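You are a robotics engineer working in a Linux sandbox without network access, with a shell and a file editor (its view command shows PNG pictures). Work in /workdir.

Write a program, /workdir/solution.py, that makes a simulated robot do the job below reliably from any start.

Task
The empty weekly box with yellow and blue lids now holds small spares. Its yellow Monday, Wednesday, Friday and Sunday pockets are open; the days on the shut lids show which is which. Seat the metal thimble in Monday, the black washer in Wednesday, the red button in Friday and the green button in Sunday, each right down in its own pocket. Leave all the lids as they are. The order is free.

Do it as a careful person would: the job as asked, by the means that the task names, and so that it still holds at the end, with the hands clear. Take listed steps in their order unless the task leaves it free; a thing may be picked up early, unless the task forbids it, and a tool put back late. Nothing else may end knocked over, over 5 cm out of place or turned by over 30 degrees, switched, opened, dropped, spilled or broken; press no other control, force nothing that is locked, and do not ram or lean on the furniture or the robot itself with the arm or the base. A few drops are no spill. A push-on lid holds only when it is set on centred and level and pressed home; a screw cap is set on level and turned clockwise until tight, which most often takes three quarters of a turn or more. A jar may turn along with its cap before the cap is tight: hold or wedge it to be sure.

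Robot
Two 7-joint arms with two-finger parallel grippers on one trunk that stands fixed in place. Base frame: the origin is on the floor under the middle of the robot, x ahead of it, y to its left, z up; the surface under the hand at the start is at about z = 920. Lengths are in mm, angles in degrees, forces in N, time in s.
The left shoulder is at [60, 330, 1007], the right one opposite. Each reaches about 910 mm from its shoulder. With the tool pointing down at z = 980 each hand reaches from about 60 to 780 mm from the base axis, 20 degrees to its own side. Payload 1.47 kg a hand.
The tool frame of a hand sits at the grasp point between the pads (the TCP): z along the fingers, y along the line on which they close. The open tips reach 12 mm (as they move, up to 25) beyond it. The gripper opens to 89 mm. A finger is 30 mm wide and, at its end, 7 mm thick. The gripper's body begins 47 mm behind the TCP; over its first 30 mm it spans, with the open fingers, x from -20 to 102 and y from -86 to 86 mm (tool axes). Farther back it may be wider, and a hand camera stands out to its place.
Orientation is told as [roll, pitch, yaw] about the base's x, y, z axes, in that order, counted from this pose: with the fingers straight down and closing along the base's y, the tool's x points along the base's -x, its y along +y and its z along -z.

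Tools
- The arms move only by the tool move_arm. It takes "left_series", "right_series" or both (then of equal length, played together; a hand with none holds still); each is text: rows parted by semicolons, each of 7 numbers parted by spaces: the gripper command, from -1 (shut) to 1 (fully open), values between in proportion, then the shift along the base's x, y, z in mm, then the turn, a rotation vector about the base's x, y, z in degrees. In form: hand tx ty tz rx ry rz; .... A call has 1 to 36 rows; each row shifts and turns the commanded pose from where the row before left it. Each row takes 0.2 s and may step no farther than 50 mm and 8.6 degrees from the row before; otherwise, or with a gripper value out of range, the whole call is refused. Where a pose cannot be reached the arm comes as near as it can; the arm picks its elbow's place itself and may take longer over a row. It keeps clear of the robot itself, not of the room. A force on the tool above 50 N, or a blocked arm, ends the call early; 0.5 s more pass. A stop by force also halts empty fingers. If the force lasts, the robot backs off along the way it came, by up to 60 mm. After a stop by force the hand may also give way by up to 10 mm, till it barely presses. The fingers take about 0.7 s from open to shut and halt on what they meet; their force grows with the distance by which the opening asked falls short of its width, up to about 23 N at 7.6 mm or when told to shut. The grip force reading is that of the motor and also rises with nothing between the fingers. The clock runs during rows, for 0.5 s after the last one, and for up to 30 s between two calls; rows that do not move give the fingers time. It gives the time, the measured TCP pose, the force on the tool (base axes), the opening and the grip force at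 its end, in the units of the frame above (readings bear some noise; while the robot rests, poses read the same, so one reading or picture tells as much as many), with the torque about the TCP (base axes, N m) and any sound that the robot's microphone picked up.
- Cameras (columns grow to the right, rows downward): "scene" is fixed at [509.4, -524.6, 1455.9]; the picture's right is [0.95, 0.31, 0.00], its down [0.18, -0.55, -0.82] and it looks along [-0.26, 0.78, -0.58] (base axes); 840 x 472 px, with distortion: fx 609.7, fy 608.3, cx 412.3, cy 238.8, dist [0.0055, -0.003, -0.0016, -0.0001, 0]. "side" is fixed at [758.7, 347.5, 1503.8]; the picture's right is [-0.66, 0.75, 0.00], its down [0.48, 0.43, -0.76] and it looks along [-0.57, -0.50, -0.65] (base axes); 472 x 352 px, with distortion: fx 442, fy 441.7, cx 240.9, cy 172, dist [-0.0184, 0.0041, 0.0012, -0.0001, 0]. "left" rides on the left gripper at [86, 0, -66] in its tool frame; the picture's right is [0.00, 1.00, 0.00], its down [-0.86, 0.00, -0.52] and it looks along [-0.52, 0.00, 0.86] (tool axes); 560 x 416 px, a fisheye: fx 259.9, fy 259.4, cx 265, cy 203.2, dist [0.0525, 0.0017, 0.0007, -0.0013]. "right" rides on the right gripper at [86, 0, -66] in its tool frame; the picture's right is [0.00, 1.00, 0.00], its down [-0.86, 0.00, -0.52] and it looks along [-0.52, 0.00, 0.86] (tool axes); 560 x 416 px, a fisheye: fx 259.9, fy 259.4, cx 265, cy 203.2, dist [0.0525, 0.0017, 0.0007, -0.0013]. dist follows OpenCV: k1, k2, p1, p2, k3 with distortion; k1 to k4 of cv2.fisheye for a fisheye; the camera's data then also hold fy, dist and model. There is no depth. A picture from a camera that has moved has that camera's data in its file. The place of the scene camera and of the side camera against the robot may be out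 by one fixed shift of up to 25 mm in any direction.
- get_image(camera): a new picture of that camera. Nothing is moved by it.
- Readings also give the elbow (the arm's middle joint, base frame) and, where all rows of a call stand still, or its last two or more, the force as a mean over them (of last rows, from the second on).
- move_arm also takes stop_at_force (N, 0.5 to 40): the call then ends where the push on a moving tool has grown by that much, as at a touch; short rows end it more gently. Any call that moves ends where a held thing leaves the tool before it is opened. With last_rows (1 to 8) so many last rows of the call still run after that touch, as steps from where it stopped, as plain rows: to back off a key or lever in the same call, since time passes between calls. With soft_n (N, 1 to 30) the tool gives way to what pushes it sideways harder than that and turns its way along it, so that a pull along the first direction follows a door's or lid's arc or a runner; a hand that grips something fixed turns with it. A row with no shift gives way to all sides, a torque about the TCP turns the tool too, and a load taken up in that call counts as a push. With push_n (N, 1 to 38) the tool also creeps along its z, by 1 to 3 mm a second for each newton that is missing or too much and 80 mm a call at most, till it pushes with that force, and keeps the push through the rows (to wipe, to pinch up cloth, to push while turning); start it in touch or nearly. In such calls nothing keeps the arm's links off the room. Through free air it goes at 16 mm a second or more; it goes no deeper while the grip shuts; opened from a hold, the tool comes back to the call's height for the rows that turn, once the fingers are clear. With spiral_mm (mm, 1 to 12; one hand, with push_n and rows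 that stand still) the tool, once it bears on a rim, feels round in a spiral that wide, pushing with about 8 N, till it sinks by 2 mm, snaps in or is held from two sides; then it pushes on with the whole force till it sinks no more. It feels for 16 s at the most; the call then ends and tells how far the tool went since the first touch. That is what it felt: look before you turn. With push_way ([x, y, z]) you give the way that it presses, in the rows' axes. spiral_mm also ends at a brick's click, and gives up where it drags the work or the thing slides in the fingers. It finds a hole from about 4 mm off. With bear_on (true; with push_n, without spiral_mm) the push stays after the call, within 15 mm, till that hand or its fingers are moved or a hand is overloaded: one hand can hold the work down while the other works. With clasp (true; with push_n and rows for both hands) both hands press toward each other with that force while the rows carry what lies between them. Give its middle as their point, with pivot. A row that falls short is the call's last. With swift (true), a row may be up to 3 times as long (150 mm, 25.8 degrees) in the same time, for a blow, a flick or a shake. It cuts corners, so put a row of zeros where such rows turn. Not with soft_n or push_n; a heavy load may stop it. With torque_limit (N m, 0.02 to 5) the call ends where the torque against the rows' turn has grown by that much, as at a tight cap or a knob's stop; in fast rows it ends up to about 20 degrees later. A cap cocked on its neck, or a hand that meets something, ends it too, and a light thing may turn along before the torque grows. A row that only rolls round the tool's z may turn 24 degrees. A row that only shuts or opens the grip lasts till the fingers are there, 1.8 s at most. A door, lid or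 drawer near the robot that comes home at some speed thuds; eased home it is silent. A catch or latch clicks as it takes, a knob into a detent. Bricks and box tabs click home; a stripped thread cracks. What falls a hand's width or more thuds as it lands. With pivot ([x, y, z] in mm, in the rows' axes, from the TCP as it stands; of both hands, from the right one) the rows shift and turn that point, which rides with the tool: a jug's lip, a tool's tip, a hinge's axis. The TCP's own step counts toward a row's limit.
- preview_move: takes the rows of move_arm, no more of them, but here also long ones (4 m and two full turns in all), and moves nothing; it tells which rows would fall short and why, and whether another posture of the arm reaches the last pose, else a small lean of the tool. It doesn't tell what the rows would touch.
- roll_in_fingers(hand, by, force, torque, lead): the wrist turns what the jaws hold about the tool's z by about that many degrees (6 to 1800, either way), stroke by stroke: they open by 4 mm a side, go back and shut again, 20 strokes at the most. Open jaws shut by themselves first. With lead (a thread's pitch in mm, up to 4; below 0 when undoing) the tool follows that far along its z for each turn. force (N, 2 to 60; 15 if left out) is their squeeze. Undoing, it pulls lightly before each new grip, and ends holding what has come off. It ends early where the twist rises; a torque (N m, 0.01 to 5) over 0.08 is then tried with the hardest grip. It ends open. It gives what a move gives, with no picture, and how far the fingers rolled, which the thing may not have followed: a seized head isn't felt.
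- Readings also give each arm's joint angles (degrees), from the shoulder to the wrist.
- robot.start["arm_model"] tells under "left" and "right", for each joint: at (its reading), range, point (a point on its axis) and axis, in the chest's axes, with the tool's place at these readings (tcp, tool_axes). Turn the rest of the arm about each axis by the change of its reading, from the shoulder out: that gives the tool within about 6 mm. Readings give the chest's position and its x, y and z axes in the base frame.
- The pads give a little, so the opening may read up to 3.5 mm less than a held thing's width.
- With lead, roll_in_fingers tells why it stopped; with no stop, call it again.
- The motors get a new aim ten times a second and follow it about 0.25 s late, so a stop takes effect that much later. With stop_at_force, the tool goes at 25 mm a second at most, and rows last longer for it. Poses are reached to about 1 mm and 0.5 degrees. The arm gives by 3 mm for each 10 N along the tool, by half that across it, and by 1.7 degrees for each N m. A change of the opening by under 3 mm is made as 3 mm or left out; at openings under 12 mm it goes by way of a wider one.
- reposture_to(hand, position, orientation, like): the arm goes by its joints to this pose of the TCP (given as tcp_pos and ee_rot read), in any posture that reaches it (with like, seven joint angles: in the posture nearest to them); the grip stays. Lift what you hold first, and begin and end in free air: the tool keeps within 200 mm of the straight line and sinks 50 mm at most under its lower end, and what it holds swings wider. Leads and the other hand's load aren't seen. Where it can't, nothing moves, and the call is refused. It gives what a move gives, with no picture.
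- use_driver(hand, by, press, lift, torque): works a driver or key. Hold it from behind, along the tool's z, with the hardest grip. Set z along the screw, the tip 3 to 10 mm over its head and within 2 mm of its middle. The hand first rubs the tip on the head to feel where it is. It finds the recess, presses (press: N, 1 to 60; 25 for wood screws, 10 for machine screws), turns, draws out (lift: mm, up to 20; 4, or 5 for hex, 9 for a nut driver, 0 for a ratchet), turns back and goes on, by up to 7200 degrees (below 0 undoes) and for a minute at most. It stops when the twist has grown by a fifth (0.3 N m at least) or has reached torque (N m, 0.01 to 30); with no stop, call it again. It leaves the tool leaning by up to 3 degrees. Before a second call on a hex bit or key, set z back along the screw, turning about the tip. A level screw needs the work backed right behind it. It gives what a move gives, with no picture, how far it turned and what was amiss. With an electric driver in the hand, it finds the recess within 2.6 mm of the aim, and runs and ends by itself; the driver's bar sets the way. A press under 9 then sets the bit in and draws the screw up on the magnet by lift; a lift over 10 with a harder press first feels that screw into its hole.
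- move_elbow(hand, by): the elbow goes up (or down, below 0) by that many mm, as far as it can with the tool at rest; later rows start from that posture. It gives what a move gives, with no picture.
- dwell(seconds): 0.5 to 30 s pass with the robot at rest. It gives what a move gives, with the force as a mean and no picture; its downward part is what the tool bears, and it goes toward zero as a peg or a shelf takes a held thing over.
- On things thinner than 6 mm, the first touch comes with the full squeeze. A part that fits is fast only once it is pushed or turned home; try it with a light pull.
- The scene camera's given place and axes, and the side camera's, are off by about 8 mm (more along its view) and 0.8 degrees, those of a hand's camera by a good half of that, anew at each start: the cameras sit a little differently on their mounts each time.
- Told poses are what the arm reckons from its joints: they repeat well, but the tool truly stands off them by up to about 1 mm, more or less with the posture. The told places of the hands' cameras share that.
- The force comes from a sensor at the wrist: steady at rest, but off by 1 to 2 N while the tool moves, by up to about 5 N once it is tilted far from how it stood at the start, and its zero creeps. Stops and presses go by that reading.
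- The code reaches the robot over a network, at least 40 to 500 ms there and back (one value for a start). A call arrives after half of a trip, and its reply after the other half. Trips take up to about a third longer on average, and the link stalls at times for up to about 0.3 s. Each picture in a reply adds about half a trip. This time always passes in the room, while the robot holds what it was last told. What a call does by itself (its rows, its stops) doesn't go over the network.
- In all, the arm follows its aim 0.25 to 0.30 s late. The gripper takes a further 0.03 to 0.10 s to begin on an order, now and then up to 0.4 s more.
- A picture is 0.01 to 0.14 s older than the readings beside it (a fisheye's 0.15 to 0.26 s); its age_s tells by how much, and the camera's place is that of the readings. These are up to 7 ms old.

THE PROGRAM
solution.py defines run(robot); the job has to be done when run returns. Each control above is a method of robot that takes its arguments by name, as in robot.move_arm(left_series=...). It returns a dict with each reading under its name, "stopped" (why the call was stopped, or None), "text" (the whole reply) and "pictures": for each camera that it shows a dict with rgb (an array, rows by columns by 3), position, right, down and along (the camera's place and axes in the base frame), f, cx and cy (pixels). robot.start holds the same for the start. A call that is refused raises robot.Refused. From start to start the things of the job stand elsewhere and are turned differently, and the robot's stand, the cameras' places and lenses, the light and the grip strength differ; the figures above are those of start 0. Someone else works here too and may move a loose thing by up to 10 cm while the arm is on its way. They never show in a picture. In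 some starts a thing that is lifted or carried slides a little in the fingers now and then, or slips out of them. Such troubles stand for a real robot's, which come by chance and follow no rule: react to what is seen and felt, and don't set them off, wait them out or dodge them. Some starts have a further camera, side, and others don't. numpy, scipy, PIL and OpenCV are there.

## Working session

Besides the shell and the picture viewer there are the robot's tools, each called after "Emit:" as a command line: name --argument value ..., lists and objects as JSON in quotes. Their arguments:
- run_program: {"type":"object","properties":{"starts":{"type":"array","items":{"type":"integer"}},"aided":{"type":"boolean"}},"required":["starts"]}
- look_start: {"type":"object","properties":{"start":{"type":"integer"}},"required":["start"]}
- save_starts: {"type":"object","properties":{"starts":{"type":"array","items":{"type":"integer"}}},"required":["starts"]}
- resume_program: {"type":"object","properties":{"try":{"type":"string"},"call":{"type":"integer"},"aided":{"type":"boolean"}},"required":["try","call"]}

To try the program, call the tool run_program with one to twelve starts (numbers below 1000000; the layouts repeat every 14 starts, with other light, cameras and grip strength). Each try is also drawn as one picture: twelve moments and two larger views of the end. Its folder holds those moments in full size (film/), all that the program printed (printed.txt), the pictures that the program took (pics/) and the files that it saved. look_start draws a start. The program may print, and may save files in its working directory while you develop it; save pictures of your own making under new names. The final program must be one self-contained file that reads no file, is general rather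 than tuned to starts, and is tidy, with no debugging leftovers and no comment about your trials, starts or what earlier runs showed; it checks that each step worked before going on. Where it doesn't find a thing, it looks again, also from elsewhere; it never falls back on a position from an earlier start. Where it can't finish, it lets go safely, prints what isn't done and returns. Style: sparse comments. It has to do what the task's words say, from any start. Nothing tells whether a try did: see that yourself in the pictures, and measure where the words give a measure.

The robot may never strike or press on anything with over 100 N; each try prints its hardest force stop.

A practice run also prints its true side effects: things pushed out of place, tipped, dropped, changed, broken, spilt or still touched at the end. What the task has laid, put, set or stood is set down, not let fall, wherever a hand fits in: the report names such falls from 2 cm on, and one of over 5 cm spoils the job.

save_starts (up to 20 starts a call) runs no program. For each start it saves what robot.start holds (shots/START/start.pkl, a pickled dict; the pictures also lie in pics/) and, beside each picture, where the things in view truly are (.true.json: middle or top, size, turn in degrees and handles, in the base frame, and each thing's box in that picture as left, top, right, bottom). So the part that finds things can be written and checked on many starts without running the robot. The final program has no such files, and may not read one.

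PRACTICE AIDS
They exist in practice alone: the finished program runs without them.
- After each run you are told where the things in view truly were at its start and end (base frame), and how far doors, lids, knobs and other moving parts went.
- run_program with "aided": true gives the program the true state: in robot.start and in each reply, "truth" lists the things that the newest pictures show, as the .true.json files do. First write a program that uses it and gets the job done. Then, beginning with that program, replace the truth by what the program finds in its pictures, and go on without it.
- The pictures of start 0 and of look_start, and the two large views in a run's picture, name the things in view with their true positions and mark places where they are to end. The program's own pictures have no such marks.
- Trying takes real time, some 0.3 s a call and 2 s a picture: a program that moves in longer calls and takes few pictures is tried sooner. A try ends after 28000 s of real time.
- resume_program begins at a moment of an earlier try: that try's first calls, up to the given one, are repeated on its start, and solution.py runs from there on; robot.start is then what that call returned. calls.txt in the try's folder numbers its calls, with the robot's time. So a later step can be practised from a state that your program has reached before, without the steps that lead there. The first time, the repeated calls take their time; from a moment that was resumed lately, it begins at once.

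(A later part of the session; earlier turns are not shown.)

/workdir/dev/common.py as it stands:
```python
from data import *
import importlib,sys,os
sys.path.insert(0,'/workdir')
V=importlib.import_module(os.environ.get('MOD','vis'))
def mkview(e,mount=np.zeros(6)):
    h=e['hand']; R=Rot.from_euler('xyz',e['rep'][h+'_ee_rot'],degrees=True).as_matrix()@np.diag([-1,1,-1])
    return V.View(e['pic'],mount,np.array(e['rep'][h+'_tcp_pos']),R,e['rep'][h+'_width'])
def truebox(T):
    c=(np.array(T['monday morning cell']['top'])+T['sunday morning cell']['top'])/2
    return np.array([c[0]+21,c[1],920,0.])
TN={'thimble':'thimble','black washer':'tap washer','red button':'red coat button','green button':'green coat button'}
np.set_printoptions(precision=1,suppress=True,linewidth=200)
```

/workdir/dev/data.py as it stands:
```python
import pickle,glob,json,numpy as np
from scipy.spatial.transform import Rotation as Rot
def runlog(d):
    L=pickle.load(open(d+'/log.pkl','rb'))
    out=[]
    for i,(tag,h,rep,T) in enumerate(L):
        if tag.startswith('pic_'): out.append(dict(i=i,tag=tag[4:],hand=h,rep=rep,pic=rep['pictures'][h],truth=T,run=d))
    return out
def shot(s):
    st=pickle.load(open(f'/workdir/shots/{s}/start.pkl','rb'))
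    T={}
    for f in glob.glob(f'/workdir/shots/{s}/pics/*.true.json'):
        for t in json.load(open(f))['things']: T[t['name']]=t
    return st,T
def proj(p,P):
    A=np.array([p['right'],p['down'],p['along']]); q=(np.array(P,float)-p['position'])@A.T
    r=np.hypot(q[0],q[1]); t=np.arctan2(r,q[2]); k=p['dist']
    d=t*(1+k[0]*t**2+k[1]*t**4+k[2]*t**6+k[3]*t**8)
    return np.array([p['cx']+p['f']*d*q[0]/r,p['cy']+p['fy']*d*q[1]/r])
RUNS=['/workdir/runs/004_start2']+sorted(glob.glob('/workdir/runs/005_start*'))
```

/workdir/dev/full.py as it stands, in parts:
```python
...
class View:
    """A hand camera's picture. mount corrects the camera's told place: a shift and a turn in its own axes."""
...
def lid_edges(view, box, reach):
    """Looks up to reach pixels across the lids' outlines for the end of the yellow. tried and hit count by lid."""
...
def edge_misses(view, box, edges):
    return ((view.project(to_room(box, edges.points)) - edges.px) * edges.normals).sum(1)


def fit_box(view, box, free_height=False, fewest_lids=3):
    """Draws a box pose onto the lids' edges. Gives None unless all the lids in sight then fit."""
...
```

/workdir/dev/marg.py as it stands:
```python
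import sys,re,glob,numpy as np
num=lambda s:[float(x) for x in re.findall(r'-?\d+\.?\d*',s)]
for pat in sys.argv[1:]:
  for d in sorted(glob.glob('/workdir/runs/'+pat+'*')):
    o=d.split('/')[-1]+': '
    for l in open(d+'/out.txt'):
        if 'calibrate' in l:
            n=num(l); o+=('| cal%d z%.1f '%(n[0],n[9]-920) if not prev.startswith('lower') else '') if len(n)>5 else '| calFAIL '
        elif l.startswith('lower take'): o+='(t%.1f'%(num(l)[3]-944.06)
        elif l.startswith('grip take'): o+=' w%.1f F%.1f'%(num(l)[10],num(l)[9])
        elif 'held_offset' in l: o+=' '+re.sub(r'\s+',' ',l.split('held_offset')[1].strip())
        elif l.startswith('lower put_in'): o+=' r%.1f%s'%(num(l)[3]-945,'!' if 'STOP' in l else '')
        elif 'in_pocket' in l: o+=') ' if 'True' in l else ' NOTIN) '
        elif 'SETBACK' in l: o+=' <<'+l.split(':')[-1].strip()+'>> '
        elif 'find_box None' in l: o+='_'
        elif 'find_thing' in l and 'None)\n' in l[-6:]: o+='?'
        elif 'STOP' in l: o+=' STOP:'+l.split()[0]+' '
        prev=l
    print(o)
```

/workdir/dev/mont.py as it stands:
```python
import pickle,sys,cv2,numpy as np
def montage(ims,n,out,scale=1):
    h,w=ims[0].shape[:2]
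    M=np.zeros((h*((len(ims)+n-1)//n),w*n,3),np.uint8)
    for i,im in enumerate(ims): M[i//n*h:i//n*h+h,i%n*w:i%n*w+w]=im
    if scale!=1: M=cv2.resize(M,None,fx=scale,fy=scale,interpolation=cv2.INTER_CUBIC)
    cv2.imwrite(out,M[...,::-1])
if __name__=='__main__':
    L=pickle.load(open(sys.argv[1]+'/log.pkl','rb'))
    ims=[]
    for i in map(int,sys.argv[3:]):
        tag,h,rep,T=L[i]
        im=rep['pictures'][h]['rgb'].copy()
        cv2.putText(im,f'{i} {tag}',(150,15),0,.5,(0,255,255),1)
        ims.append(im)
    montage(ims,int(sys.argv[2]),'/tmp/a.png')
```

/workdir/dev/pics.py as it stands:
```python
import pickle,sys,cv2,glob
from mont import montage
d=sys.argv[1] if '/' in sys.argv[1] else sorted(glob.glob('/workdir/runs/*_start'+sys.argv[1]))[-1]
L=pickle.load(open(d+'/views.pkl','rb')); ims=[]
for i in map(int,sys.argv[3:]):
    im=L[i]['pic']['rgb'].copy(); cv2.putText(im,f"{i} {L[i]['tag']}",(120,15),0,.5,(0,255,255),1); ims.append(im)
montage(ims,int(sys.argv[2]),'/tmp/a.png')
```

Emit:
run_program --starts '[101,202,303,404,505,606,707,808]'

```text
start 101: the program ran to its end; ended at 175 s after 114 calls; force stops 0; side effects: none; picture: runs/008_start101/film.png
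truly, at the start (base frame, mm): thimble middle [395.0, 44.0, 930.0], turned -156.0 degrees; monday morning cell top [519.0, 46.0, 922.0], turned -90.0 degrees; tap washer middle [363.0, -104.0, 922.0], turned -62.0 degrees; wednesday morning cell top [519.0, -18.0, 922.0], turned -90.0 degrees; red coat button middle [397.0, -19.0, 922.0], turned 17.0 degrees; friday morning cell top [519.0, -82.0, 922.0], turned -90.0 degrees; green coat button middle [369.0, -230.0, 922.0], turned 37.0 degrees; sunday morning cell top [519.0, -146.0, 922.0], turned -90.0 degrees; monday morning lid middle [535.0, 46.0, 960.0], turned to 85.0 degrees (shut 0.0, open 85.0); bottle cork middle [430.0, -270.0, 937.0], turned -90.0 degrees; tuesday morning lid middle [517.0, 14.0, 939.0], turned to -0.0 degrees (shut 0.0, open 85.0); wednesday morning lid middle [535.0, -18.0, 960.0], turned to 85.0 degrees (shut 0.0, open 85.0); monday evening lid middle [564.0, 46.0, 939.0], turned to -0.0 degrees (shut 0.0, open 85.0); tuesday evening lid middle [564.0, 14.0, 939.0], turned to -0.0 degrees (shut 0.0, open 85.0); thursday morning lid middle [516.0, -50.0, 939.0], turned to -0.0 degrees (shut 0.0, open 85.0); sunday morning lid middle [535.0, -146.0, 960.0], turned to 85.0 degrees (shut 0.0, open 85.0)
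truly, at the end (base frame, mm): thimble middle [513.0, 42.0, 932.0], turned -152.0 degrees; monday morning cell top [519.0, 46.0, 922.0], turned -90.0 degrees; tap washer middle [517.0, -19.0, 924.0], turned -63.0 degrees; wednesday morning cell top [519.0, -18.0, 922.0], turned -90.0 degrees; red coat button middle [520.0, -84.0, 924.0], turned 17.0 degrees; friday morning cell top [519.0, -82.0, 922.0], turned -90.0 degrees; green coat button middle [518.0, -146.0, 924.0], turned 36.0 degrees; sunday morning cell top [519.0, -146.0, 922.0], turned -90.0 degrees; bottle cork middle [430.0, -270.0, 937.0], turned -90.0 degrees; kitchen scale tare button middle [424.0, 595.0, 939.0], slid to -0.0 (shut 0.0, open 2.0); sunday morning lid middle [535.0, -146.0, 960.0], turned to 85.0 degrees (shut 0.0, open 85.0); brass pestle middle [622.0, -288.0, 936.0], turned 179.0 degrees; saturday morning lid middle [516.0, -114.0, 939.0], turned to -0.0 degrees (shut 0.0, open 85.0); kitchen scale middle [510.0, 650.0, 929.0], turned -90.0 degrees; chilled lamb cube middle [651.0, 400.0, 937.0], turned 180.0 degrees; sunday evening lid middle [563.0, -146.0, 939.0], turned to -0.0 degrees (shut 0.0, open 85.0)
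truly, parts that move: monday morning lid turns from 0 (shut) to 85 (open) degrees: 85 at the start, 85 to 85 on the way, 85 at the end; tuesday morning lid turns from 0 (shut) to 85 (open) degrees: -0 at the start, -0 to -0 on the way, -0 at the end; wednesday morning lid turns from 0 (shut) to 85 (open) degrees: 85 at the start, 85 to 85 on the way, 85 at the end; monday evening lid turns from 0 (shut) to 85 (open) degrees: -0 at the start, -0 to -0 on the way, -0 at the end; tuesday evening lid turns from 0 (shut) to 85 (open) degrees: -0 at the start, -0 to -0 on the way, -0 at the end; thursday morning lid turns from 0 (shut) to 85 (open) degrees: -0 at the start, -0 to -0 on the way, -0 at the end; sunday morning lid turns from 0 (shut) to 85 (open) degrees: 85 at the start, 85 to 85 on the way, 85 at the end; wednesday evening lid turns from 0 (shut) to 85 (open) degrees: -0 at the start, -0 to -0 on the way, -0 at the end
All four things are seated.

start 202: the program ran to its end; ended at 230 s after 175 calls; force stops 0; side effects: none; picture: runs/008_start202/film.png
truly, at the start (base frame, mm): thimble middle [380.0, 189.0, 930.0], turned -86.0 degrees; monday morning cell top [519.0, 96.0, 922.0], turned -90.0 degrees; tap washer middle [466.0, 23.0, 922.0], turned 58.0 degrees; wednesday morning cell top [519.0, 32.0, 922.0], turned -90.0 degrees; red coat button middle [452.0, 104.0, 922.0], turned -28.0 degrees; friday morning cell top [519.0, -32.0, 922.0], turned -90.0 degrees; green coat button middle [409.0, -146.0, 922.0], turned 136.0 degrees; sunday morning cell top [519.0, -96.0, 922.0], turned -90.0 degrees; sunday morning lid middle [535.0, -96.0, 960.0], turned to 85.0 degrees (shut 0.0, open 85.0); friday morning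 lid middle [535.0, -32.0, 960.0], turned to 85.0 degrees (shut 0.0, open 85.0); bottle cork middle [430.0, -220.0, 937.0], turned -90.0 degrees; saturday morning lid middle [516.0, -64.0, 939.0], turned to -0.0 degrees (shut 0.0, open 85.0); thursday morning lid middle [517.0, 0.0, 939.0], turned to -0.0 degrees (shut 0.0, open 85.0); wednesday morning lid middle [535.0, 32.0, 960.0], turned to 85.0 degrees (shut 0.0, open 85.0); sunday evening lid middle [563.0, -96.0, 939.0], turned to -0.0 degrees (shut 0.0, open 85.0); saturday evening lid middle [563.0, -64.0, 939.0], turned to -0.0 degrees (shut 0.0, open 85.0)
truly, at the end (base frame, mm): thimble middle [511.0, 92.0, 932.0], turned -77.0 degrees; monday morning cell top [519.0, 96.0, 922.0], turned -90.0 degrees; tap washer middle [518.0, 32.0, 924.0], turned 61.0 degrees; wednesday morning cell top [519.0, 32.0, 922.0], turned -90.0 degrees; red coat button middle [519.0, -34.0, 924.0], turned -27.0 degrees; friday morning cell top [519.0, -32.0, 922.0], turned -90.0 degrees; green coat button middle [517.0, -97.0, 924.0], turned 135.0 degrees; sunday morning cell top [519.0, -96.0, 922.0], turned -90.0 degrees; bottle cork middle [430.0, -220.0, 937.0], turned -90.0 degrees; kitchen scale tare button middle [424.0, 645.0, 939.0], slid to -0.0 (shut 0.0, open 2.0); brass pestle middle [622.0, -238.0, 936.0], turned 179.0 degrees; monday morning lid middle [535.0, 96.0, 960.0], turned to 85.0 degrees (shut 0.0, open 85.0); sunday morning lid middle [535.0, -96.0, 960.0], turned to 85.0 degrees (shut 0.0, open 85.0); chilled lamb cube middle [651.0, 450.0, 937.0], turned 180.0 degrees; sour cherry middle [662.0, -451.0, 934.0], turned 139.0 degrees; walnut middle [662.0, 281.0, 939.0], turned -144.0 degrees
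truly, parts that move: sunday morning lid turns from 0 (shut) to 85 (open) degrees: 85 at the start, 85 to 85 on the way, 85 at the end; friday morning lid turns from 0 (shut) to 85 (open) degrees: 85 at the start, 85 to 85 on the way, 85 at the end; saturday morning lid turns from 0 (shut) to 85 (open) degrees: -0 at the start, -0 to -0 on the way, -0 at the end; thursday morning lid turns from 0 (shut) to 85 (open) degrees: -0 at the start, -0 to -0 on the way, -0 at the end; wednesday morning lid turns from 0 (shut) to 85 (open) degrees: 85 at the start, 85 to 85 on the way, 85 at the end; sunday evening lid turns from 0 (shut) to 85 (open) degrees: -0 at the start, -0 to -0 on the way, -0 at the end; saturday evening lid turns from 0 (shut) to 85 (open) degrees: -0 at the start, -0 to -0 on the way, -0 at the end; monday morning lid turns from 0 (shut) to 85 (open) degrees: 85 at the start, 85 to 85 on the way, 85 at the end
thimble: it was not found
All four things are seated.

start 303: the program ran to its end; ended at 169 s after 119 calls; force stops 0; side effects: none; picture: runs/008_start303/film.png
truly, at the start (base frame, mm): thimble middle [362.0, 69.0, 930.0], turned 26.0 degrees; monday morning cell top [519.0, 96.0, 922.0], turned -90.0 degrees; tap washer middle [392.0, -6.0, 922.0], turned 109.0 degrees; wednesday morning cell top [519.0, 32.0, 922.0], turned -90.0 degrees; red coat button middle [453.0, 20.0, 922.0], turned 0.0 degrees; friday morning cell top [519.0, -32.0, 922.0], turned -90.0 degrees; green coat button middle [411.0, -67.0, 922.0], turned 22.0 degrees; sunday morning cell top [519.0, -96.0, 922.0], turned -90.0 degrees; bottle cork middle [430.0, -220.0, 937.0], turned -90.0 degrees; sunday morning lid middle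 [535.0, -96.0, 960.0], turned to 85.0 degrees (shut 0.0, open 85.0); friday morning lid middle [535.0, -32.0, 960.0], turned to 85.0 degrees (shut 0.0, open 85.0); saturday morning lid middle [516.0, -64.0, 939.0], turned to -0.0 degrees (shut 0.0, open 85.0); monday morning lid middle [535.0, 96.0, 960.0], turned to 85.0 degrees (shut 0.0, open 85.0); thursday morning lid middle [517.0, 0.0, 939.0], turned to -0.0 degrees (shut 0.0, open 85.0); sunday evening lid middle [563.0, -96.0, 939.0], turned to -0.0 degrees (shut 0.0, open 85.0); wednesday morning lid middle [535.0, 32.0, 960.0], turned to 85.0 degrees (shut 0.0, open 85.0)
truly, at the end (base frame, mm): thimble middle [517.0, 95.0, 932.0], turned 26.0 degrees; monday morning cell top [519.0, 96.0, 922.0], turned -90.0 degrees; tap washer middle [517.0, 32.0, 924.0], turned 110.0 degrees; wednesday morning cell top [519.0, 32.0, 922.0], turned -90.0 degrees; red coat button middle [517.0, -33.0, 924.0], turned -1.0 degrees; friday morning cell top [519.0, -32.0, 922.0], turned -90.0 degrees; green coat button middle [520.0, -95.0, 924.0], turned 23.0 degrees; sunday morning cell top [519.0, -96.0, 922.0], turned -90.0 degrees; bottle cork middle [430.0, -220.0, 937.0], turned -90.0 degrees; kitchen scale tare button middle [424.0, 645.0, 939.0], slid to -0.0 (shut 0.0, open 2.0); brass pestle middle [622.0, -238.0, 936.0], turned 179.0 degrees; sunday morning lid middle [535.0, -96.0, 960.0], turned to 85.0 degrees (shut 0.0, open 85.0); monday morning lid middle [535.0, 96.0, 960.0], turned to 85.0 degrees (shut 0.0, open 85.0); chilled lamb cube middle [651.0, 450.0, 937.0], turned 180.0 degrees; sour cherry middle [662.0, -451.0, 934.0], turned 139.0 degrees; walnut middle [662.0, 281.0, 939.0], turned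 -144.0 degrees
truly, parts that move: sunday morning lid turns from 0 (shut) to 85 (open) degrees: 85 at the start, 85 to 85 on the way, 85 at the end; friday morning lid turns from 0 (shut) to 85 (open) degrees: 85 at the start, 85 to 85 on the way, 85 at the end; saturday morning lid turns from 0 (shut) to 85 (open) degrees: -0 at the start, -0 to -0 on the way, -0 at the end; monday morning lid turns from 0 (shut) to 85 (open) degrees: 85 at the start, 85 to 85 on the way, 85 at the end; thursday morning lid turns from 0 (shut) to 85 (open) degrees: -0 at the start, -0 to -0 on the way, -0 at the end; sunday evening lid turns from 0 (shut) to 85 (open) degrees: -0 at the start, -0 to -0 on the way, -0 at the end; wednesday morning lid turns from 0 (shut) to 85 (open) degrees: 85 at the start, 85 to 85 on the way, 85 at the end; tuesday morning lid turns from 0 (shut) to 85 (open) degrees: -0 at the start, -0 to -0 on the way, -0 at the end
All four things are seated.

start 404: the program ran to its end; ended at 167 s after 125 calls; force stops 0; side effects: none; picture: runs/008_start404/film.png
truly, at the start (base frame, mm): thimble middle [494.0, 184.0, 930.0], turned 57.0 degrees; monday morning cell top [519.0, 96.0, 922.0], turned -90.0 degrees; tap washer middle [402.0, -14.0, 922.0], turned -92.0 degrees; wednesday morning cell top [519.0, 32.0, 922.0], turned -90.0 degrees; red coat button middle [385.0, 91.0, 922.0], turned 65.0 degrees; friday morning cell top [519.0, -32.0, 922.0], turned -90.0 degrees; green coat button middle [449.0, -168.0, 922.0], turned 41.0 degrees; sunday morning cell top [519.0, -96.0, 922.0], turned -90.0 degrees; bottle cork middle [430.0, -220.0, 937.0], turned -90.0 degrees; sunday morning lid middle [535.0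, -96.0, 960.0], turned to 85.0 degrees (shut 0.0, open 85.0); monday morning lid middle [535.0, 96.0, 960.0], turned to 85.0 degrees (shut 0.0, open 85.0); saturday morning lid middle [517.0, -64.0, 939.0], turned to -0.0 degrees (shut 0.0, open 85.0); friday morning lid middle [535.0, -32.0, 960.0], turned to 85.0 degrees (shut 0.0, open 85.0); tuesday morning lid middle [517.0, 64.0, 939.0], turned to -0.0 degrees (shut 0.0, open 85.0); sunday evening lid middle [564.0, -96.0, 939.0], turned to -0.0 degrees (shut 0.0, open 85.0); wednesday morning lid middle [535.0, 32.0, 960.0], turned to 85.0 degrees (shut 0.0, open 85.0)
truly, at the end (base frame, mm): thimble middle [514.0, 93.0, 932.0], turned 64.0 degrees; monday morning cell top [519.0, 96.0, 922.0], turned -90.0 degrees; tap washer middle [518.0, 31.0, 924.0], turned -92.0 degrees; wednesday morning cell top [519.0, 32.0, 922.0], turned -90.0 degrees; red coat button middle [519.0, -33.0, 924.0], turned 71.0 degrees; friday morning cell top [519.0, -32.0, 922.0], turned -90.0 degrees; green coat button middle [520.0, -99.0, 924.0], turned 42.0 degrees; sunday morning cell top [519.0, -96.0, 922.0], turned -90.0 degrees; bottle cork middle [430.0, -220.0, 937.0], turned -90.0 degrees; kitchen scale tare button middle [424.0, 645.0, 939.0], slid to -0.0 (shut 0.0, open 2.0); brass pestle middle [623.0, -238.0, 936.0], turned 179.0 degrees; monday morning lid middle [535.0, 96.0, 960.0], turned to 85.0 degrees (shut 0.0, open 85.0); sunday morning lid middle [535.0, -96.0, 960.0], turned to 85.0 degrees (shut 0.0, open 85.0); chilled lamb cube middle [651.0, 450.0, 937.0], turned 180.0 degrees; sour cherry middle [662.0, -451.0, 934.0], turned 139.0 degrees; walnut middle [662.0, 282.0, 939.0], turned -144.0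 degrees
truly, parts that move: sunday morning lid turns from 0 (shut) to 85 (open) degrees: 85 at the start, 85 to 85 on the way, 85 at the end; monday morning lid turns from 0 (shut) to 85 (open) degrees: 85 at the start, 85 to 85 on the way, 85 at the end; saturday morning lid turns from 0 (shut) to 85 (open) degrees: -0 at the start, -0 to -0 on the way, -0 at the end; friday morning lid turns from 0 (shut) to 85 (open) degrees: 85 at the start, 85 to 85 on the way, 85 at the end; tuesday morning lid turns from 0 (shut) to 85 (open) degrees: -0 at the start, -0 to -0 on the way, -0 at the end; sunday evening lid turns from 0 (shut) to 85 (open) degrees: -0 at the start, -0 to -0 on the way, -0 at the end; wednesday morning lid turns from 0 (shut) to 85 (open) degrees: 85 at the start, 85 to 85 on the way, 85 at the end; monday evening lid turns from 0 (shut) to 85 (open) degrees: -0 at the start, -0 to -0 on the way, -0 at the end
black washer: it is no longer where it was seen
All four things are seated.

start 505: the program ran to its end; ended at 130 s after 109 calls; force stops 0; side effects: none; picture: runs/008_start505/film.png
truly, at the start (base frame, mm): thimble middle [425.0, 266.0, 930.0], turned 46.0 degrees; monday morning cell top [469.0, 146.0, 922.0], turned -90.0 degrees; tap washer middle [356.0, 12.0, 922.0], turned 59.0 degrees; wednesday morning cell top [469.0, 82.0, 922.0], turned -90.0 degrees; red coat button middle [342.0, 171.0, 922.0], turned 39.0 degrees; friday morning cell top [469.0, 18.0, 922.0], turned -90.0 degrees; green coat button middle [396.0, -31.0, 922.0], turned 47.0 degrees; sunday morning cell top [469.0, -46.0, 922.0], turned -90.0 degrees; monday morning lid middle [485.0, 146.0, 960.0], turned to 85.0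 degrees (shut 0.0, open 85.0); tuesday morning lid middle [467.0, 114.0, 939.0], turned to -0.0 degrees (shut 0.0, open 85.0); wednesday morning lid middle [485.0, 82.0, 960.0], turned to 85.0 degrees (shut 0.0, open 85.0); sunday morning lid middle [485.0, -46.0, 960.0], turned to 85.0 degrees (shut 0.0, open 85.0); bottle cork middle [380.0, -170.0, 937.0], turned -90.0 degrees; monday evening lid middle [514.0, 146.0, 939.0], turned to -0.0 degrees (shut 0.0, open 85.0); thursday morning lid middle [467.0, 50.0, 939.0], turned to -0.0 degrees (shut 0.0, open 85.0); tuesday evening lid middle [514.0, 114.0, 939.0], turned to -0.0 degrees (shut 0.0, open 85.0)
truly, at the end (base frame, mm): thimble middle [464.0, 145.0, 932.0], turned 46.0 degrees; monday morning cell top [469.0, 146.0, 922.0], turned -90.0 degrees; tap washer middle [469.0, 82.0, 924.0], turned 64.0 degrees; wednesday morning cell top [469.0, 82.0, 922.0], turned -90.0 degrees; red coat button middle [471.0, 17.0, 924.0], turned 35.0 degrees; friday morning cell top [469.0, 18.0, 922.0], turned -90.0 degrees; green coat button middle [468.0, -47.0, 924.0], turned 50.0 degrees; sunday morning cell top [469.0, -46.0, 922.0], turned -90.0 degrees; bottle cork middle [380.0, -170.0, 937.0], turned -90.0 degrees; monday morning lid middle [485.0, 146.0, 960.0], turned to 85.0 degrees (shut 0.0, open 85.0); walnut middle [598.0, 288.0, 939.0], turned -72.0 degrees; tuesday morning lid middle [467.0, 114.0, 939.0], turned to -0.0 degrees (shut 0.0, open 85.0); walnut middle [612.0, 331.0, 939.0], turned -144.0 degrees; sour cherry middle [612.0, -401.0, 934.0], turned 139.0 degrees; monday evening lid middle [514.0, 146.0, 939.0], turned to -0.0 degrees (shut 0.0, open 85.0); sour cherry middle [614.0,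 -427.0, 934.0], turned -119.0 degrees
truly, parts that move: monday morning lid turns from 0 (shut) to 85 (open) degrees: 85 at the start, 85 to 85 on the way, 85 at the end; tuesday morning lid turns from 0 (shut) to 85 (open) degrees: -0 at the start, -0 to -0 on the way, -0 at the end; wednesday morning lid turns from 0 (shut) to 85 (open) degrees: 85 at the start, 85 to 85 on the way, 85 at the end; sunday morning lid turns from 0 (shut) to 85 (open) degrees: 85 at the start, 85 to 85 on the way, 85 at the end; monday evening lid turns from 0 (shut) to 85 (open) degrees: -0 at the start, -0 to -0 on the way, -0 at the end; thursday morning lid turns from 0 (shut) to 85 (open) degrees: -0 at the start, -0 to -0 on the way, -0 at the end; tuesday evening lid turns from 0 (shut) to 85 (open) degrees: -0 at the start, -0 to -0 on the way, -0 at the end; friday morning lid turns from 0 (shut) to 85 (open) degrees: 85 at the start, 85 to 85 on the way, 85 at the end
All four things are seated.

start 606: the program ran to its end; ended at 354 s after 273 calls; force stops 0; side effects: button on the floor; picture: runs/008_start606/film.png
truly, at the start (base frame, mm): thimble middle [434.0, 131.0, 930.0], turned -52.0 degrees; monday morning cell top [569.0, 46.0, 922.0], turned -90.0 degrees; tap washer middle [467.0, -32.0, 922.0], turned -148.0 degrees; wednesday morning cell top [569.0, -18.0, 922.0], turned -90.0 degrees; red coat button middle [431.0, 40.0, 922.0], turned -146.0 degrees; friday morning cell top [569.0, -82.0, 922.0], turned -90.0 degrees; green coat button middle [567.0, -195.0, 922.0], turned 115.0 degrees; sunday morning cell top [569.0, -146.0, 922.0], turned -90.0 degrees; bottle cork middle [480.0, -270.0, 937.0], turned -90.0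 degrees; sunday morning lid middle [585.0, -146.0, 960.0], turned to 85.0 degrees (shut 0.0, open 85.0); saturday morning lid middle [566.0, -114.0, 939.0], turned to -0.0 degrees (shut 0.0, open 85.0); friday morning lid middle [585.0, -82.0, 960.0], turned to 85.0 degrees (shut 0.0, open 85.0); monday morning lid middle [585.0, 46.0, 960.0], turned to 85.0 degrees (shut 0.0, open 85.0); thursday morning lid middle [566.0, -50.0, 939.0], turned to -0.0 degrees (shut 0.0, open 85.0); wednesday morning lid middle [585.0, -18.0, 960.0], turned to 85.0 degrees (shut 0.0, open 85.0); tuesday morning lid middle [567.0, 14.0, 939.0], turned to -0.0 degrees (shut 0.0, open 85.0)
truly, at the end (base frame, mm): thimble middle [568.0, 43.0, 932.0], turned -50.0 degrees; monday morning cell top [569.0, 46.0, 922.0], turned -90.0 degrees; tap washer middle [569.0, -18.0, 924.0], turned -152.0 degrees; wednesday morning cell top [569.0, -18.0, 922.0], turned -90.0 degrees; red coat button middle [568.0, -85.0, 924.0], turned -153.0 degrees; friday morning cell top [569.0, -82.0, 922.0], turned -90.0 degrees; green coat button middle [313.0, -779.0, 2.0], turned 63.0 degrees; sunday morning cell top [569.0, -146.0, 922.0], turned -90.0 degrees; bottle cork middle [480.0, -270.0, 937.0], turned -90.0 degrees; kitchen scale tare button middle [474.0, 595.0, 939.0], slid to -0.0 (shut 0.0, open 2.0); sunday morning lid middle [585.0, -146.0, 960.0], turned to 85.0 degrees (shut 0.0, open 85.0); saturday morning lid middle [566.0, -114.0, 939.0], turned to -0.0 degrees (shut 0.0, open 85.0); kitchen scale middle [560.0, 650.0, 929.0], turned -90.0 degrees; brass pestle middle [672.0, -288.0, 936.0], turned 179.0 degrees; sunday evening lid middle [613.0, -146.0, 939.0], turned to -0.0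 degrees (shut 0.0, open 85.0)
truly, parts that move: sunday morning lid turns from 0 (shut) to 85 (open) degrees: 85 at the start, 85 to 85 on the way, 85 at the end; saturday morning lid turns from 0 (shut) to 85 (open) degrees: -0 at the start, -0 to -0 on the way, -0 at the end; friday morning lid turns from 0 (shut) to 85 (open) degrees: 85 at the start, 85 to 85 on the way, 85 at the end; monday morning lid turns from 0 (shut) to 85 (open) degrees: 85 at the start, 85 to 85 on the way, 85 at the end; thursday morning lid turns from 0 (shut) to 85 (open) degrees: -0 at the start, -0 to -0 on the way, -0 at the end; wednesday morning lid turns from 0 (shut) to 85 (open) degrees: 85 at the start, 85 to 85 on the way, 85 at the end; tuesday morning lid turns from 0 (shut) to 85 (open) degrees: -0 at the start, -0 to -0 on the way, -0 at the end; monday evening lid turns from 0 (shut) to 85 (open) degrees: -0 at the start, -0 to -0 on the way, -0 at the end
green button: the box is no longer where it was seen
green button: it slipped out of the fingers
green button: it slipped out of the fingers
green button: it was not found
green button: it was not found
green button: it was not found
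Not done: the green button is not seated in Sunday.

start 707: the program ran to its end; ended at 414 s after 256 calls; force stops 0; side effects: none; picture: runs/008_start707/film.png
truly, at the start (base frame, mm): thimble middle [405.0, 95.0, 930.0], turned 120.0 degrees; monday morning cell top [519.0, 96.0, 922.0], turned -90.0 degrees; tap washer middle [389.0, 28.0, 922.0], turned 75.0 degrees; wednesday morning cell top [519.0, 32.0, 922.0], turned -90.0 degrees; red coat button middle [463.0, 47.0, 922.0], turned -81.0 degrees; friday morning cell top [519.0, -32.0, 922.0], turned -90.0 degrees; green coat button middle [394.0, -11.0, 922.0], turned 47.0 degrees; sunday morning cell top [519.0, -96.0, 922.0], turned -90.0 degrees; monday morning lid middle [535.0, 96.0, 960.0], turned to 85.0 degrees (shut 0.0, open 85.0); tuesday morning lid middle [517.0, 64.0, 939.0], turned to -0.0 degrees (shut 0.0, open 85.0); wednesday morning lid middle [535.0, 32.0, 960.0], turned to 85.0 degrees (shut 0.0, open 85.0); monday evening lid middle [564.0, 96.0, 939.0], turned to -0.0 degrees (shut 0.0, open 85.0); thursday morning lid middle [517.0, 0.0, 939.0], turned to -0.0 degrees (shut 0.0, open 85.0); tuesday evening lid middle [564.0, 64.0, 939.0], turned to -0.0 degrees (shut 0.0, open 85.0); friday morning lid middle [535.0, -32.0, 960.0], turned to 85.0 degrees (shut 0.0, open 85.0); wednesday evening lid middle [564.0, 32.0, 939.0], turned to -0.0 degrees (shut 0.0, open 85.0)
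truly, at the end (base frame, mm): thimble middle [517.0, 93.0, 932.0], turned 116.0 degrees; monday morning cell top [519.0, 96.0, 922.0], turned -90.0 degrees; tap washer middle [519.0, 31.0, 924.0], turned 105.0 degrees; wednesday morning cell top [519.0, 32.0, 922.0], turned -90.0 degrees; red coat button middle [520.0, -35.0, 924.0], turned -85.0 degrees; friday morning cell top [519.0, -32.0, 922.0], turned -90.0 degrees; green coat button middle [469.0, -35.0, 922.0], turned 114.0 degrees; sunday morning cell top [519.0, -96.0, 922.0], turned -90.0 degrees; bottle cork middle [430.0, -220.0, 937.0], turned -90.0 degrees; brass pestle middle [622.0, -238.0, 936.0], turned 179.0 degrees; sunday morning lid middle [535.0, -96.0, 960.0], turned to 85.0 degrees (shut 0.0, open 85.0); monday morning lid middle [535.0, 96.0, 960.0], turned to 85.0 degrees (shut 0.0, open 85.0); chilled lamb cube middle [651.0, 450.0, 937.0], turned 180.0 degrees; sour cherry middle [662.0, -451.0, 934.0], turned 139.0 degrees; walnut middle [662.0, 281.0, 939.0], turned -144.0 degrees; walnut middle [648.0, 238.0, 939.0], turned -72.0 degrees
truly, parts that move: monday morning lid turns from 0 (shut) to 85 (open) degrees: 85 at the start, 85 to 85 on the way, 85 at the end; tuesday morning lid turns from 0 (shut) to 85 (open) degrees: -0 at the start, -0 to -0 on the way, -0 at the end; wednesday morning lid turns from 0 (shut) to 85 (open) degrees: 85 at the start, 85 to 85 on the way, 85 at the end; monday evening lid turns from 0 (shut) to 85 (open) degrees: -0 at the start, -0 to -0 on the way, -0 at the end; thursday morning lid turns from 0 (shut) to 85 (open) degrees: -0 at the start, -0 to -0 on the way, -0 at the end; tuesday evening lid turns from 0 (shut) to 85 (open) degrees: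 -0 at the start, -0 to -0 on the way, -0 at the end; friday morning lid turns from 0 (shut) to 85 (open) degrees: 85 at the start, 85 to 85 on the way, 85 at the end; wednesday evening lid turns from 0 (shut) to 85 (open) degrees: -0 at the start, -0 to -0 on the way, -0 at the end
green button: the box is no longer where it was seen
green button: the box is no longer where it was seen
green button: the box is no longer where it was seen
green button: the box is no longer where it was seen
green button: the box is no longer where it was seen
green button: the box is no longer where it was seen
Not done: the green button is not seated in Sunday.

start 808: the program ran to its end; ended at 137 s after 115 calls; force stops 0; side effects: none; picture: runs/008_start808/film.png
truly, at the start (base frame, mm): thimble middle [510.0, 155.0, 930.0], turned 163.0 degrees; monday morning cell top [569.0, 146.0, 922.0], turned -90.0 degrees; tap washer middle [435.0, 8.0, 922.0], turned 55.0 degrees; wednesday morning cell top [569.0, 82.0, 922.0], turned -90.0 degrees; red coat button middle [428.0, 80.0, 922.0], turned -87.0 degrees; friday morning cell top [569.0, 18.0, 922.0], turned -90.0 degrees; green coat button middle [501.0, -13.0, 922.0], turned -79.0 degrees; sunday morning cell top [569.0, -46.0, 922.0], turned -90.0 degrees; monday morning lid middle [585.0, 146.0, 960.0], turned to 85.0 degrees (shut 0.0, open 85.0); tuesday morning lid middle [567.0, 114.0, 939.0], turned to -0.0 degrees (shut 0.0, open 85.0); wednesday morning lid middle [585.0, 82.0, 960.0], turned to 85.0 degrees (shut 0.0, open 85.0); thursday morning lid middle [567.0, 50.0, 939.0], turned to -0.0 degrees (shut 0.0, open 85.0); bottle cork middle [480.0, -170.0, 937.0], turned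 -90.0 degrees; friday morning lid middle [585.0, 18.0, 960.0], turned to 85.0 degrees (shut 0.0, open 85.0); monday evening lid middle [614.0, 146.0, 939.0], turned to -0.0 degrees (shut 0.0, open 85.0); tuesday evening lid middle [614.0, 114.0, 939.0], turned to -0.0 degrees (shut 0.0, open 85.0)
truly, at the end (base frame, mm): thimble middle [571.0, 147.0, 932.0], turned 164.0 degrees; monday morning cell top [569.0, 146.0, 922.0], turned -90.0 degrees; tap washer middle [569.0, 82.0, 924.0], turned 56.0 degrees; wednesday morning cell top [569.0, 82.0, 922.0], turned -90.0 degrees; red coat button middle [570.0, 18.0, 924.0], turned -84.0 degrees; friday morning cell top [569.0, 18.0, 922.0], turned -90.0 degrees; green coat button middle [567.0, -46.0, 924.0], turned -80.0 degrees; sunday morning cell top [569.0, -46.0, 922.0], turned -90.0 degrees; bottle cork middle [480.0, -170.0, 937.0], turned -90.0 degrees; monday morning lid middle [585.0, 146.0, 960.0], turned to 85.0 degrees (shut 0.0, open 85.0); kitchen scale tare button middle [474.0, 695.0, 939.0], slid to -0.0 (shut 0.0, open 2.0); tuesday morning lid middle [567.0, 114.0, 939.0], turned to -0.0 degrees (shut 0.0, open 85.0); monday evening lid middle [614.0, 146.0, 939.0], turned to -0.0 degrees (shut 0.0, open 85.0)
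truly, parts that move: monday morning lid turns from 0 (shut) to 85 (open) degrees: 85 at the start, 85 to 85 on the way, 85 at the end; tuesday morning lid turns from 0 (shut) to 85 (open) degrees: -0 at the start, -0 to -0 on the way, -0 at the end; wednesday morning lid turns from 0 (shut) to 85 (open) degrees: 85 at the start, 85 to 85 on the way, 85 at the end; thursday morning lid turns from 0 (shut) to 85 (open) degrees: -0 at the start, -0 to -0 on the way, -0 at the end; friday morning lid turns from 0 (shut) to 85 (open) degrees: 85 at the start, 85 to 85 on the way, 85 at the end; monday evening lid turns from 0 (shut) to 85 (open) degrees: -0 at the start, -0 to -0 on the way, -0 at the end; tuesday evening lid turns from 0 (shut) to 85 (open) degrees: -0 at the start, -0 to -0 on the way, -0 at the end; wednesday evening lid turns from 0 (shut) to 85 (open) degrees: -0 at the start, -0 to -0 on the way, -0 at the end
All four things are seated.
```

```bash
cd /workdir/dev && python3 marg.py 008; for s in 606 707; do grep -n -B1 -A1 "fit_box None" ../runs/008_start$s/out.txt | grep "PIC.*refit" | tr '\n' ' '; echo; done; grep -v "fit_box \[" ../runs/008_start606/out.txt | cut -c1-150 | awk '/SETBACK/{n++} n>=1 && n<3 || /carry.* r 1[4-9]/' | grep -v "find_box\|PIC\|sightings\|hover_over\|approach\|is_seated"
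```

```text
008_start101: | cal4 z0.4 (t0.5 w16.3 F-0.2 r21.8) (t0.2 w21.6 F0.0 [ 7. -0.] r21.5) | cal4 z-1.3 (t0.5 w24.5 F0.3 [ 5.2 -0.2] r21.9) (t0.5 w24.7 F0.5 [ 5. -0.5] r22.2) 
008_start202: | cal4 z0.1 (t0.4 w16.4 F0.1 r22.3 NOTIN)  NOTIN) ????| cal4 z-2.8 ??| cal4 z2.4  STOP:hover_over _? STOP:rise | cal4 z-1.3 ? <<it was not found>> | cal4 z0.1 ) (t0.6 w22.1 F0.1 [6. 1.] r21.8) (t0.6 w24.4 F0.2 [5.5 1.5] r21.6) | cal4 z-2.4 (t0.1 w24.4 F0.0 [6.3 1.5] r22.3) 
008_start303: | cal4 z1.5 ?_(t0.3 w16.5 F-0.2 r21.8) _(t0.4 w22.0 F-0.3 [7.3 0.5] r22.1) (t0.3 w24.9 F0.1 [6. 0.5] r22.0) | cal4 z0.2 (t0.2 w24.4 F0.0 [ 5. -0.7] r21.9) 
008_start404: | cal4 z0.2 (t0.2 w16.4 F-0.2 r22.1) _? <<it is no longer where it was seen>> (t0.1 w22.0 F-0.2 [ 6. -0.5] r21.9) (t0.6 w24.4 F-0.2 [ 6. -0.2] r22.1) | cal4 z-0.1 (t0.8 w24.4 F-0.3 [ 5.2 -0.2] r22.2) 
008_start505: | cal4 z0.2 (t-0.2 w16.3 F-0.2 r22.0) (t0.0 w21.7 F0.3 [ 6.2 -0.3] r22.2) (t0.0 w24.3 F0.2 [ 5.2 -0.5] r21.9) (t-0.1 w24.3 F0.2 [ 4.7 -0.2] r22.5)  STOP:rise 
008_start606: | cal4 z-0.6 (t0.4 w16.4 F0.1 r21.5) | cal4 z0.2 (t0.1 w22.1 F0.4 [6. 0.2] r21.9) (t0.1 w24.4 F0.2 [5.8 0.5] r22.2) (t0.3 w24.4 F0.2 [4.8 0.8] <<the box is no longer where it was seen>>  STOP:back_off  NOTIN)  NOTIN) (t0.5 w24.4 F0.6 STOP:carry  <<it slipped out of the fingers>>  NOTIN)  NOTIN) (t0.6 w24.4 F0.6 STOP:carry  <<it slipped out of the fingers>>  NOTIN)  NOTIN) ????| cal4 z0.2 ???? <<it was not found>> | cal4 z-0.5  NOTIN)  NOTIN) ????| cal4 z0.7 ???? <<it was not found>> | cal4 z-0.6  NOTIN)  NOTIN) ????| cal4 z0.5 ???? <<it was not found>> | cal4 z0.3  NOTIN)  NOTIN) 
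008_start707: | cal4 z0.0 (t0.2 w16.5 F-0.2 r22.3) (t0.2 w21.9 F-0.1 [7.2 1. ] r21.8) (t0.2 w24.3 F0.3 [5.7 1.5] r21.9) | cal4 z-1.8 _(t0.2 w24.3 F-0.1 [6. 0.5] <<the box is no longer where it was seen>>  NOTIN)  NOTIN) _(t0.0 w24.3 F0.4 [4. 1.3] <<the box is no longer where it was seen>>  NOTIN)  NOTIN) _(t0.3 w24.3 F0.6 [5.5 1.3] <<the box is no longer where it was seen>>  NOTIN)  NOTIN) _(t0.3 w24.3 F0.9 [4.5 1. ] <<the box is no longer where it was seen>>  STOP:back_off  NOTIN)  NOTIN) (t0.0 w24.3 F1.0 [5.3 1. ] <<the box is no longer where it was seen>>  NOTIN)  NOTIN) (t0.3 w24.3 F1.1 [4.5 1.8] <<the box is no longer where it was seen>>  STOP:back_off  NOTIN)  NOTIN) 
008_start808: | cal4 z-1.0 (t0.5 w16.5 F0.2 r22.5) (t0.3 w22.1 F0.5 [6. 0.2] r21.5) (t0.3 w24.4 F0.2 [5. 0.] r22.6) | cal4 z-1.1 (t-0.1 w24.4 F0.5 [ 4.7 -0.5] r21.5) 
178-  PIC 31 put_in/refit_box 
177-  PIC 31 put_in/refit_box 223-  PIC 38 put_in/refit_box 269-  PIC 45 put_in/refit_box 315-  PIC 52 put_in/refit_box 361-  PIC 59 put_in/refit_box 408-  PIC 66 put_in/refit_box 
SETBACK <run_path>.Setback: the box is no longer where it was seen
back_off _b r 138.8 [ 563.8 -146.9  983. ] err [ 0.3 -0.4 -0.4] yaw 0.1 F [0.3 0.  0.3] w 24.4 
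back_off _b r 140.3 [ 505.1 -146.3  983.4] err [-0.4 -0.2 -0. ] yaw 0.2 F [0.6 0.  0.3] w 24.4 
back_off _b r 143.6 [ 505.5 -205.2  984.1] err [-0.2 -0.1  0.7] yaw -89.8 F [0.3 0.5 0.3] w 24.4 
back_off _b r 145.3 [ 568.5 -204.9  983.4] err [-0.  0. -0.] yaw -89.8 F [0.1 0.1 0.2] w 24.4 
back_off _b r 146.4 [ 568.5 -189.5  983.6] err [0.  0.8 0.2] yaw -89.8 F [ 0.5 -0.1  0.2] w 24.4 
back_off _b r 148.8 [ 568.2 -189.8  959.6] err [-0.3  0.5 14.2] yaw -89.8 F [0.2 0.3 0.5] w 4.0 STOP stopped in row 9 (right hand): the force on the t
grip back_off r 150.2 [ 568.3 -189.8  959.6] err [0.1 0.  0. ] yaw None F [0.3 0.4 0.5] w 38.0 
rise back_off r 151.7 [ 568.1 -190.4 1020.4] err [-0.1 -0.6  0.1] yaw None F [0.2 0.  0.1] w 38.0 
    in_pocket ('green button', False)
    in_pocket ('green button', False)
    find_thing ('green button', (array([ 579.4, -194.5,  920.3]), 0.98, None))
    find_thing ('green button', (array([ 579.9, -194.5,  920.3]), 0.99, None))
    grip_yaws [ -89.9  -74.9 -104.9]
move take r 168.5 [ 579.5 -188.2  950.1] err [-0.4  0.3  0.7] yaw -89.9 F [0.2 0.  0.4] w 37.6 
lower take r 170.6 [ 579.5 -188.3  944.6] err [-0.2  0.   5.2] yaw None F [0.2 0.1 0.4] w 37.6 STOP stopped in row 7 (right hand): the force on the to
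    calibrate (4, (array([-5.5, -3.1,  2.7,  0.6, -0.1, -0.3]), array([590.7, -49.8, 920.5,   0.2])))
move take r 171.7 [ 579.6 -188.5  945.7] err [ 0.1 -0.2  0.1] yaw -89.9 F [0.2 0.1 0.2] w 37.6 
grip take r 173.2 [ 579.6 -188.4  945.7] err [0.1 0.  0. ] yaw None F [0.2 0.1 0.6] w 24.4 
carry bring_before_pocket r 174.5 [ 579.7 -188.6  983.7] err [ 0.2 -0.3  0.1] yaw -89.9 F [0.2 0.1 0.3] w 5.2 STOP stopped in row 3 (right hand): the 
SETBACK <run_path>.Setback: it slipped out of the fingers
rise back_off r 175.7 [ 579.8 -189.  1020.6] err [ 0.1 -0.4  0.1] yaw None F [ 0.2 -0.1  0.3] w 5.2 
    in_pocket ('green button', False)
    in_pocket ('green button', False)
    find_thing ('green button', (array([ 616.7, -196.4,  920.5]), 0.99, None))
    find_thing ('green button', (array([ 616. , -195.9,  920.5]), 0.99, None))
    grip_yaws [ -89.8  -74.8    0.2 -104.8]
    find_thing ('green button', (array([ 617.2, -197.4,  920.5]), 0.98, None))
move take r 192.7 [ 617.  -190.9  948.8] err [-0.2  0.5 -0.8] yaw -89.8 F [0.5 0.2 0.3] w 38.0 
lower take r 194.7 [ 617.2 -191.1  944.7] err [0.1 0.  5.1] yaw None F [0.1 0.2 1. ] w 38.0 STOP stopped in row 7 (right hand): the force on the tool 
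    calibrate (4, (array([-5.5, -3. ,  2.6,  0.6, -0.1, -0.4]), array([590.7, -49.9, 920.6,   0.2])))
move take r 195.9 [ 617.  -191.3  945.3] err [-0.2 -0.2 -0.4] yaw -89.8 F [0.3 0.2 0.2] w 38.0 
grip take r 197.1 [ 617.  -191.3  945.4] err [-0.1 -0.1 -0.1] yaw None F [ 0.2 -0.1  0.6] w 24.4 
carry bring_before_pocket r 198.4 [ 616.7 -190.6  983.2] err [-0.5  0.5 -0.5] yaw -89.8 F [0.2 0.1 0.3] w 24.4 
carry bring_before_pocket r 199.4 [ 617.4 -205.1  984.1] err [0.2 0.1 0.4] yaw -89.8 F [0.2 0.4 0.5] w 24.4 
carry bring_before_pocket r 201.2 [ 504.3 -204.8  983.5] err [-0.8  0.8 -0.2] yaw -89.8 F [0.  0.  0.2] w 4.0 STOP stopped in row 7 (right hand): the 
```

```bash
cd /workdir/dev && grep "STOP.*\|find_thing ('green" ../runs/008_start707/out.txt | grep -v "^lower take" | cut -c1-175 | awk '!s[substr($0,1,52)]++'; grep "STOP" ../runs/008_start606/out.txt | grep -v "^lower take" | cut -c85-; grep -h "STOP" ../runs/008_start505/out.txt ../runs/008_start202/out.txt| grep -v "^lower take"; cat > t_fb.py <<'E'
from common import *
import glob
for d in sorted(glob.glob('/workdir/runs/008*')):
    L=pickle.load(open(d+'/views.pkl','rb')); s=d[-8:]
    for i,e in enumerate(L):
        if 'refit' in e['tag']:
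            v=V.View(e['pic'],e['mount'],e['tcp'],e['axes'],e['opening']); ed=V.lid_edges(v,e['box'],3)
            if V.fit_box(v,e['box'],fewest_lids=2) is None: print(s,i,ed.tried,ed.hit,np.median(abs(V.edge_misses(v,e['box'],ed))))
E
python3 t_fb.py; python3 pics.py 606 3 30 31 ; cp /tmp/a.png /tmp/b.png; python3 pics.py 202 3 9 10 11; python3 -c "
import cv2,numpy as np
cv2.imwrite('/tmp/a.png',np.vstack([cv2.imread('/tmp/b.png'),cv2.imread('/tmp/a.png')]))"
```

```text
    find_thing ('green button', (array([393.4, -10.8, 920.2]), 0.99, None))
    find_thing ('green button', (array([392.4, -10.6, 918.2]), 0.99, None))
    find_thing ('green button', (array([392.9, -10.6, 918.2]), 0.98, None))
    find_thing ('green button', (array([393.3,  -6.6, 920.2]), 0.99, None))
    find_thing ('green button', (array([393.5,  -6.6, 920.2]), 0.99, None))
    find_thing ('green button', (array([393.9,  -5.5, 920. ]), 0.99, None))
    find_thing ('green button', (array([393.7,  -5.7, 920. ]), 0.99, None))
    find_thing ('green button', (array([394.2,  -4.5, 920.3]), 0.99, None))
    find_thing ('green button', (array([394.2,  -4.7, 920.3]), 0.99, None))
    find_thing ('green button', (array([394.4,  -4.2, 920.3]), 0.99, None))
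back_off _b r 305.4 [453.9 -95.6 983. ] err [-0.4  0.2 -0.4] yaw 0.4 F [0.4 0.  0.1] w 3.9 STOP stopped in row 4 (right hand): the held thing left the tool; the comma
    find_thing ('green button', (array([467.1, -35.3, 920.3]), 0.99, None))
    find_thing ('green button', (array([467.6, -35.3, 920.3]), 0.99, None))
    find_thing ('green button', (array([467.1, -35.5, 920.3]), 0.99, None))
    find_thing ('green button', (array([467.2, -35.6, 920. ]), 0.99, None))
    find_thing ('green button', (array([467.7, -35.6, 920. ]), 0.99, None))
    find_thing ('green button', (array([467.7, -35.9, 920. ]), 0.99, None))
back_off _b r 400.4 [461.7 -35.7 945.2] err [-0.3 -0.1 -0.2] yaw 0.2 F [ 0.2 -0.2  0.5] w 24.3 STOP stopped in row 11 (right hand): the force on the tool changed by as mu
 0.5] w 4.0 STOP stopped in row 9 (right hand): the force on the tool changed by as muc
9.9 F [0.2 0.1 0.3] w 5.2 STOP stopped in row 3 (right hand): the held thing left the tool; the comma
9.8 F [0.  0.  0.2] w 4.0 STOP stopped in row 7 (right hand): the held thing left the tool; the comma
rise park l 127.2 [ 506.8  -44.9 1072. ] err [  0.7   1.3 -28. ] yaw None F [ 0.6  0.2 -0.4] w 88.7 STOP None
hover_over approach l 91.3 [ 688.1   93.  1018.2] err [-61.8 -57.1  -4.2] yaw -0.3 F [0.2 0.4 0.1] w 38.4 STOP None
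rise park l 93.7 [ 687.3   93.7 1020.7] err [ -0.8   0.7 -79.3] yaw None F [0.  0.3 0.2] w 38.4 STOP None
start606 31 [32 34 23 21 34 33 16] [32 34 23 21 34 33  4] 0.42038989051428
start707 31 [33 35 22 22 34 34 17] [33 35 22 22 34 34  0] 0.5487785970219753
start707 38 [32 35 24 21 34 35 16] [32 35 24 21 34 35  0] 0.43051847044505775
start707 45 [32 35 24 21 34 35 16] [32 35 24 21 34 35  1] 0.4070505088383236
start707 52 [32 35 24 21 34 35 17] [32 35 24 21 34 35  0] 0.469407060919126
start707 59 [33 35 24 21 34 35 16] [33 35 24 21 34 35  0] 0.49304412032868306
start707 66 [32 35 24 21 34 35 15] [32 35 24 21 34 35  0] 0.5098958963706166
```

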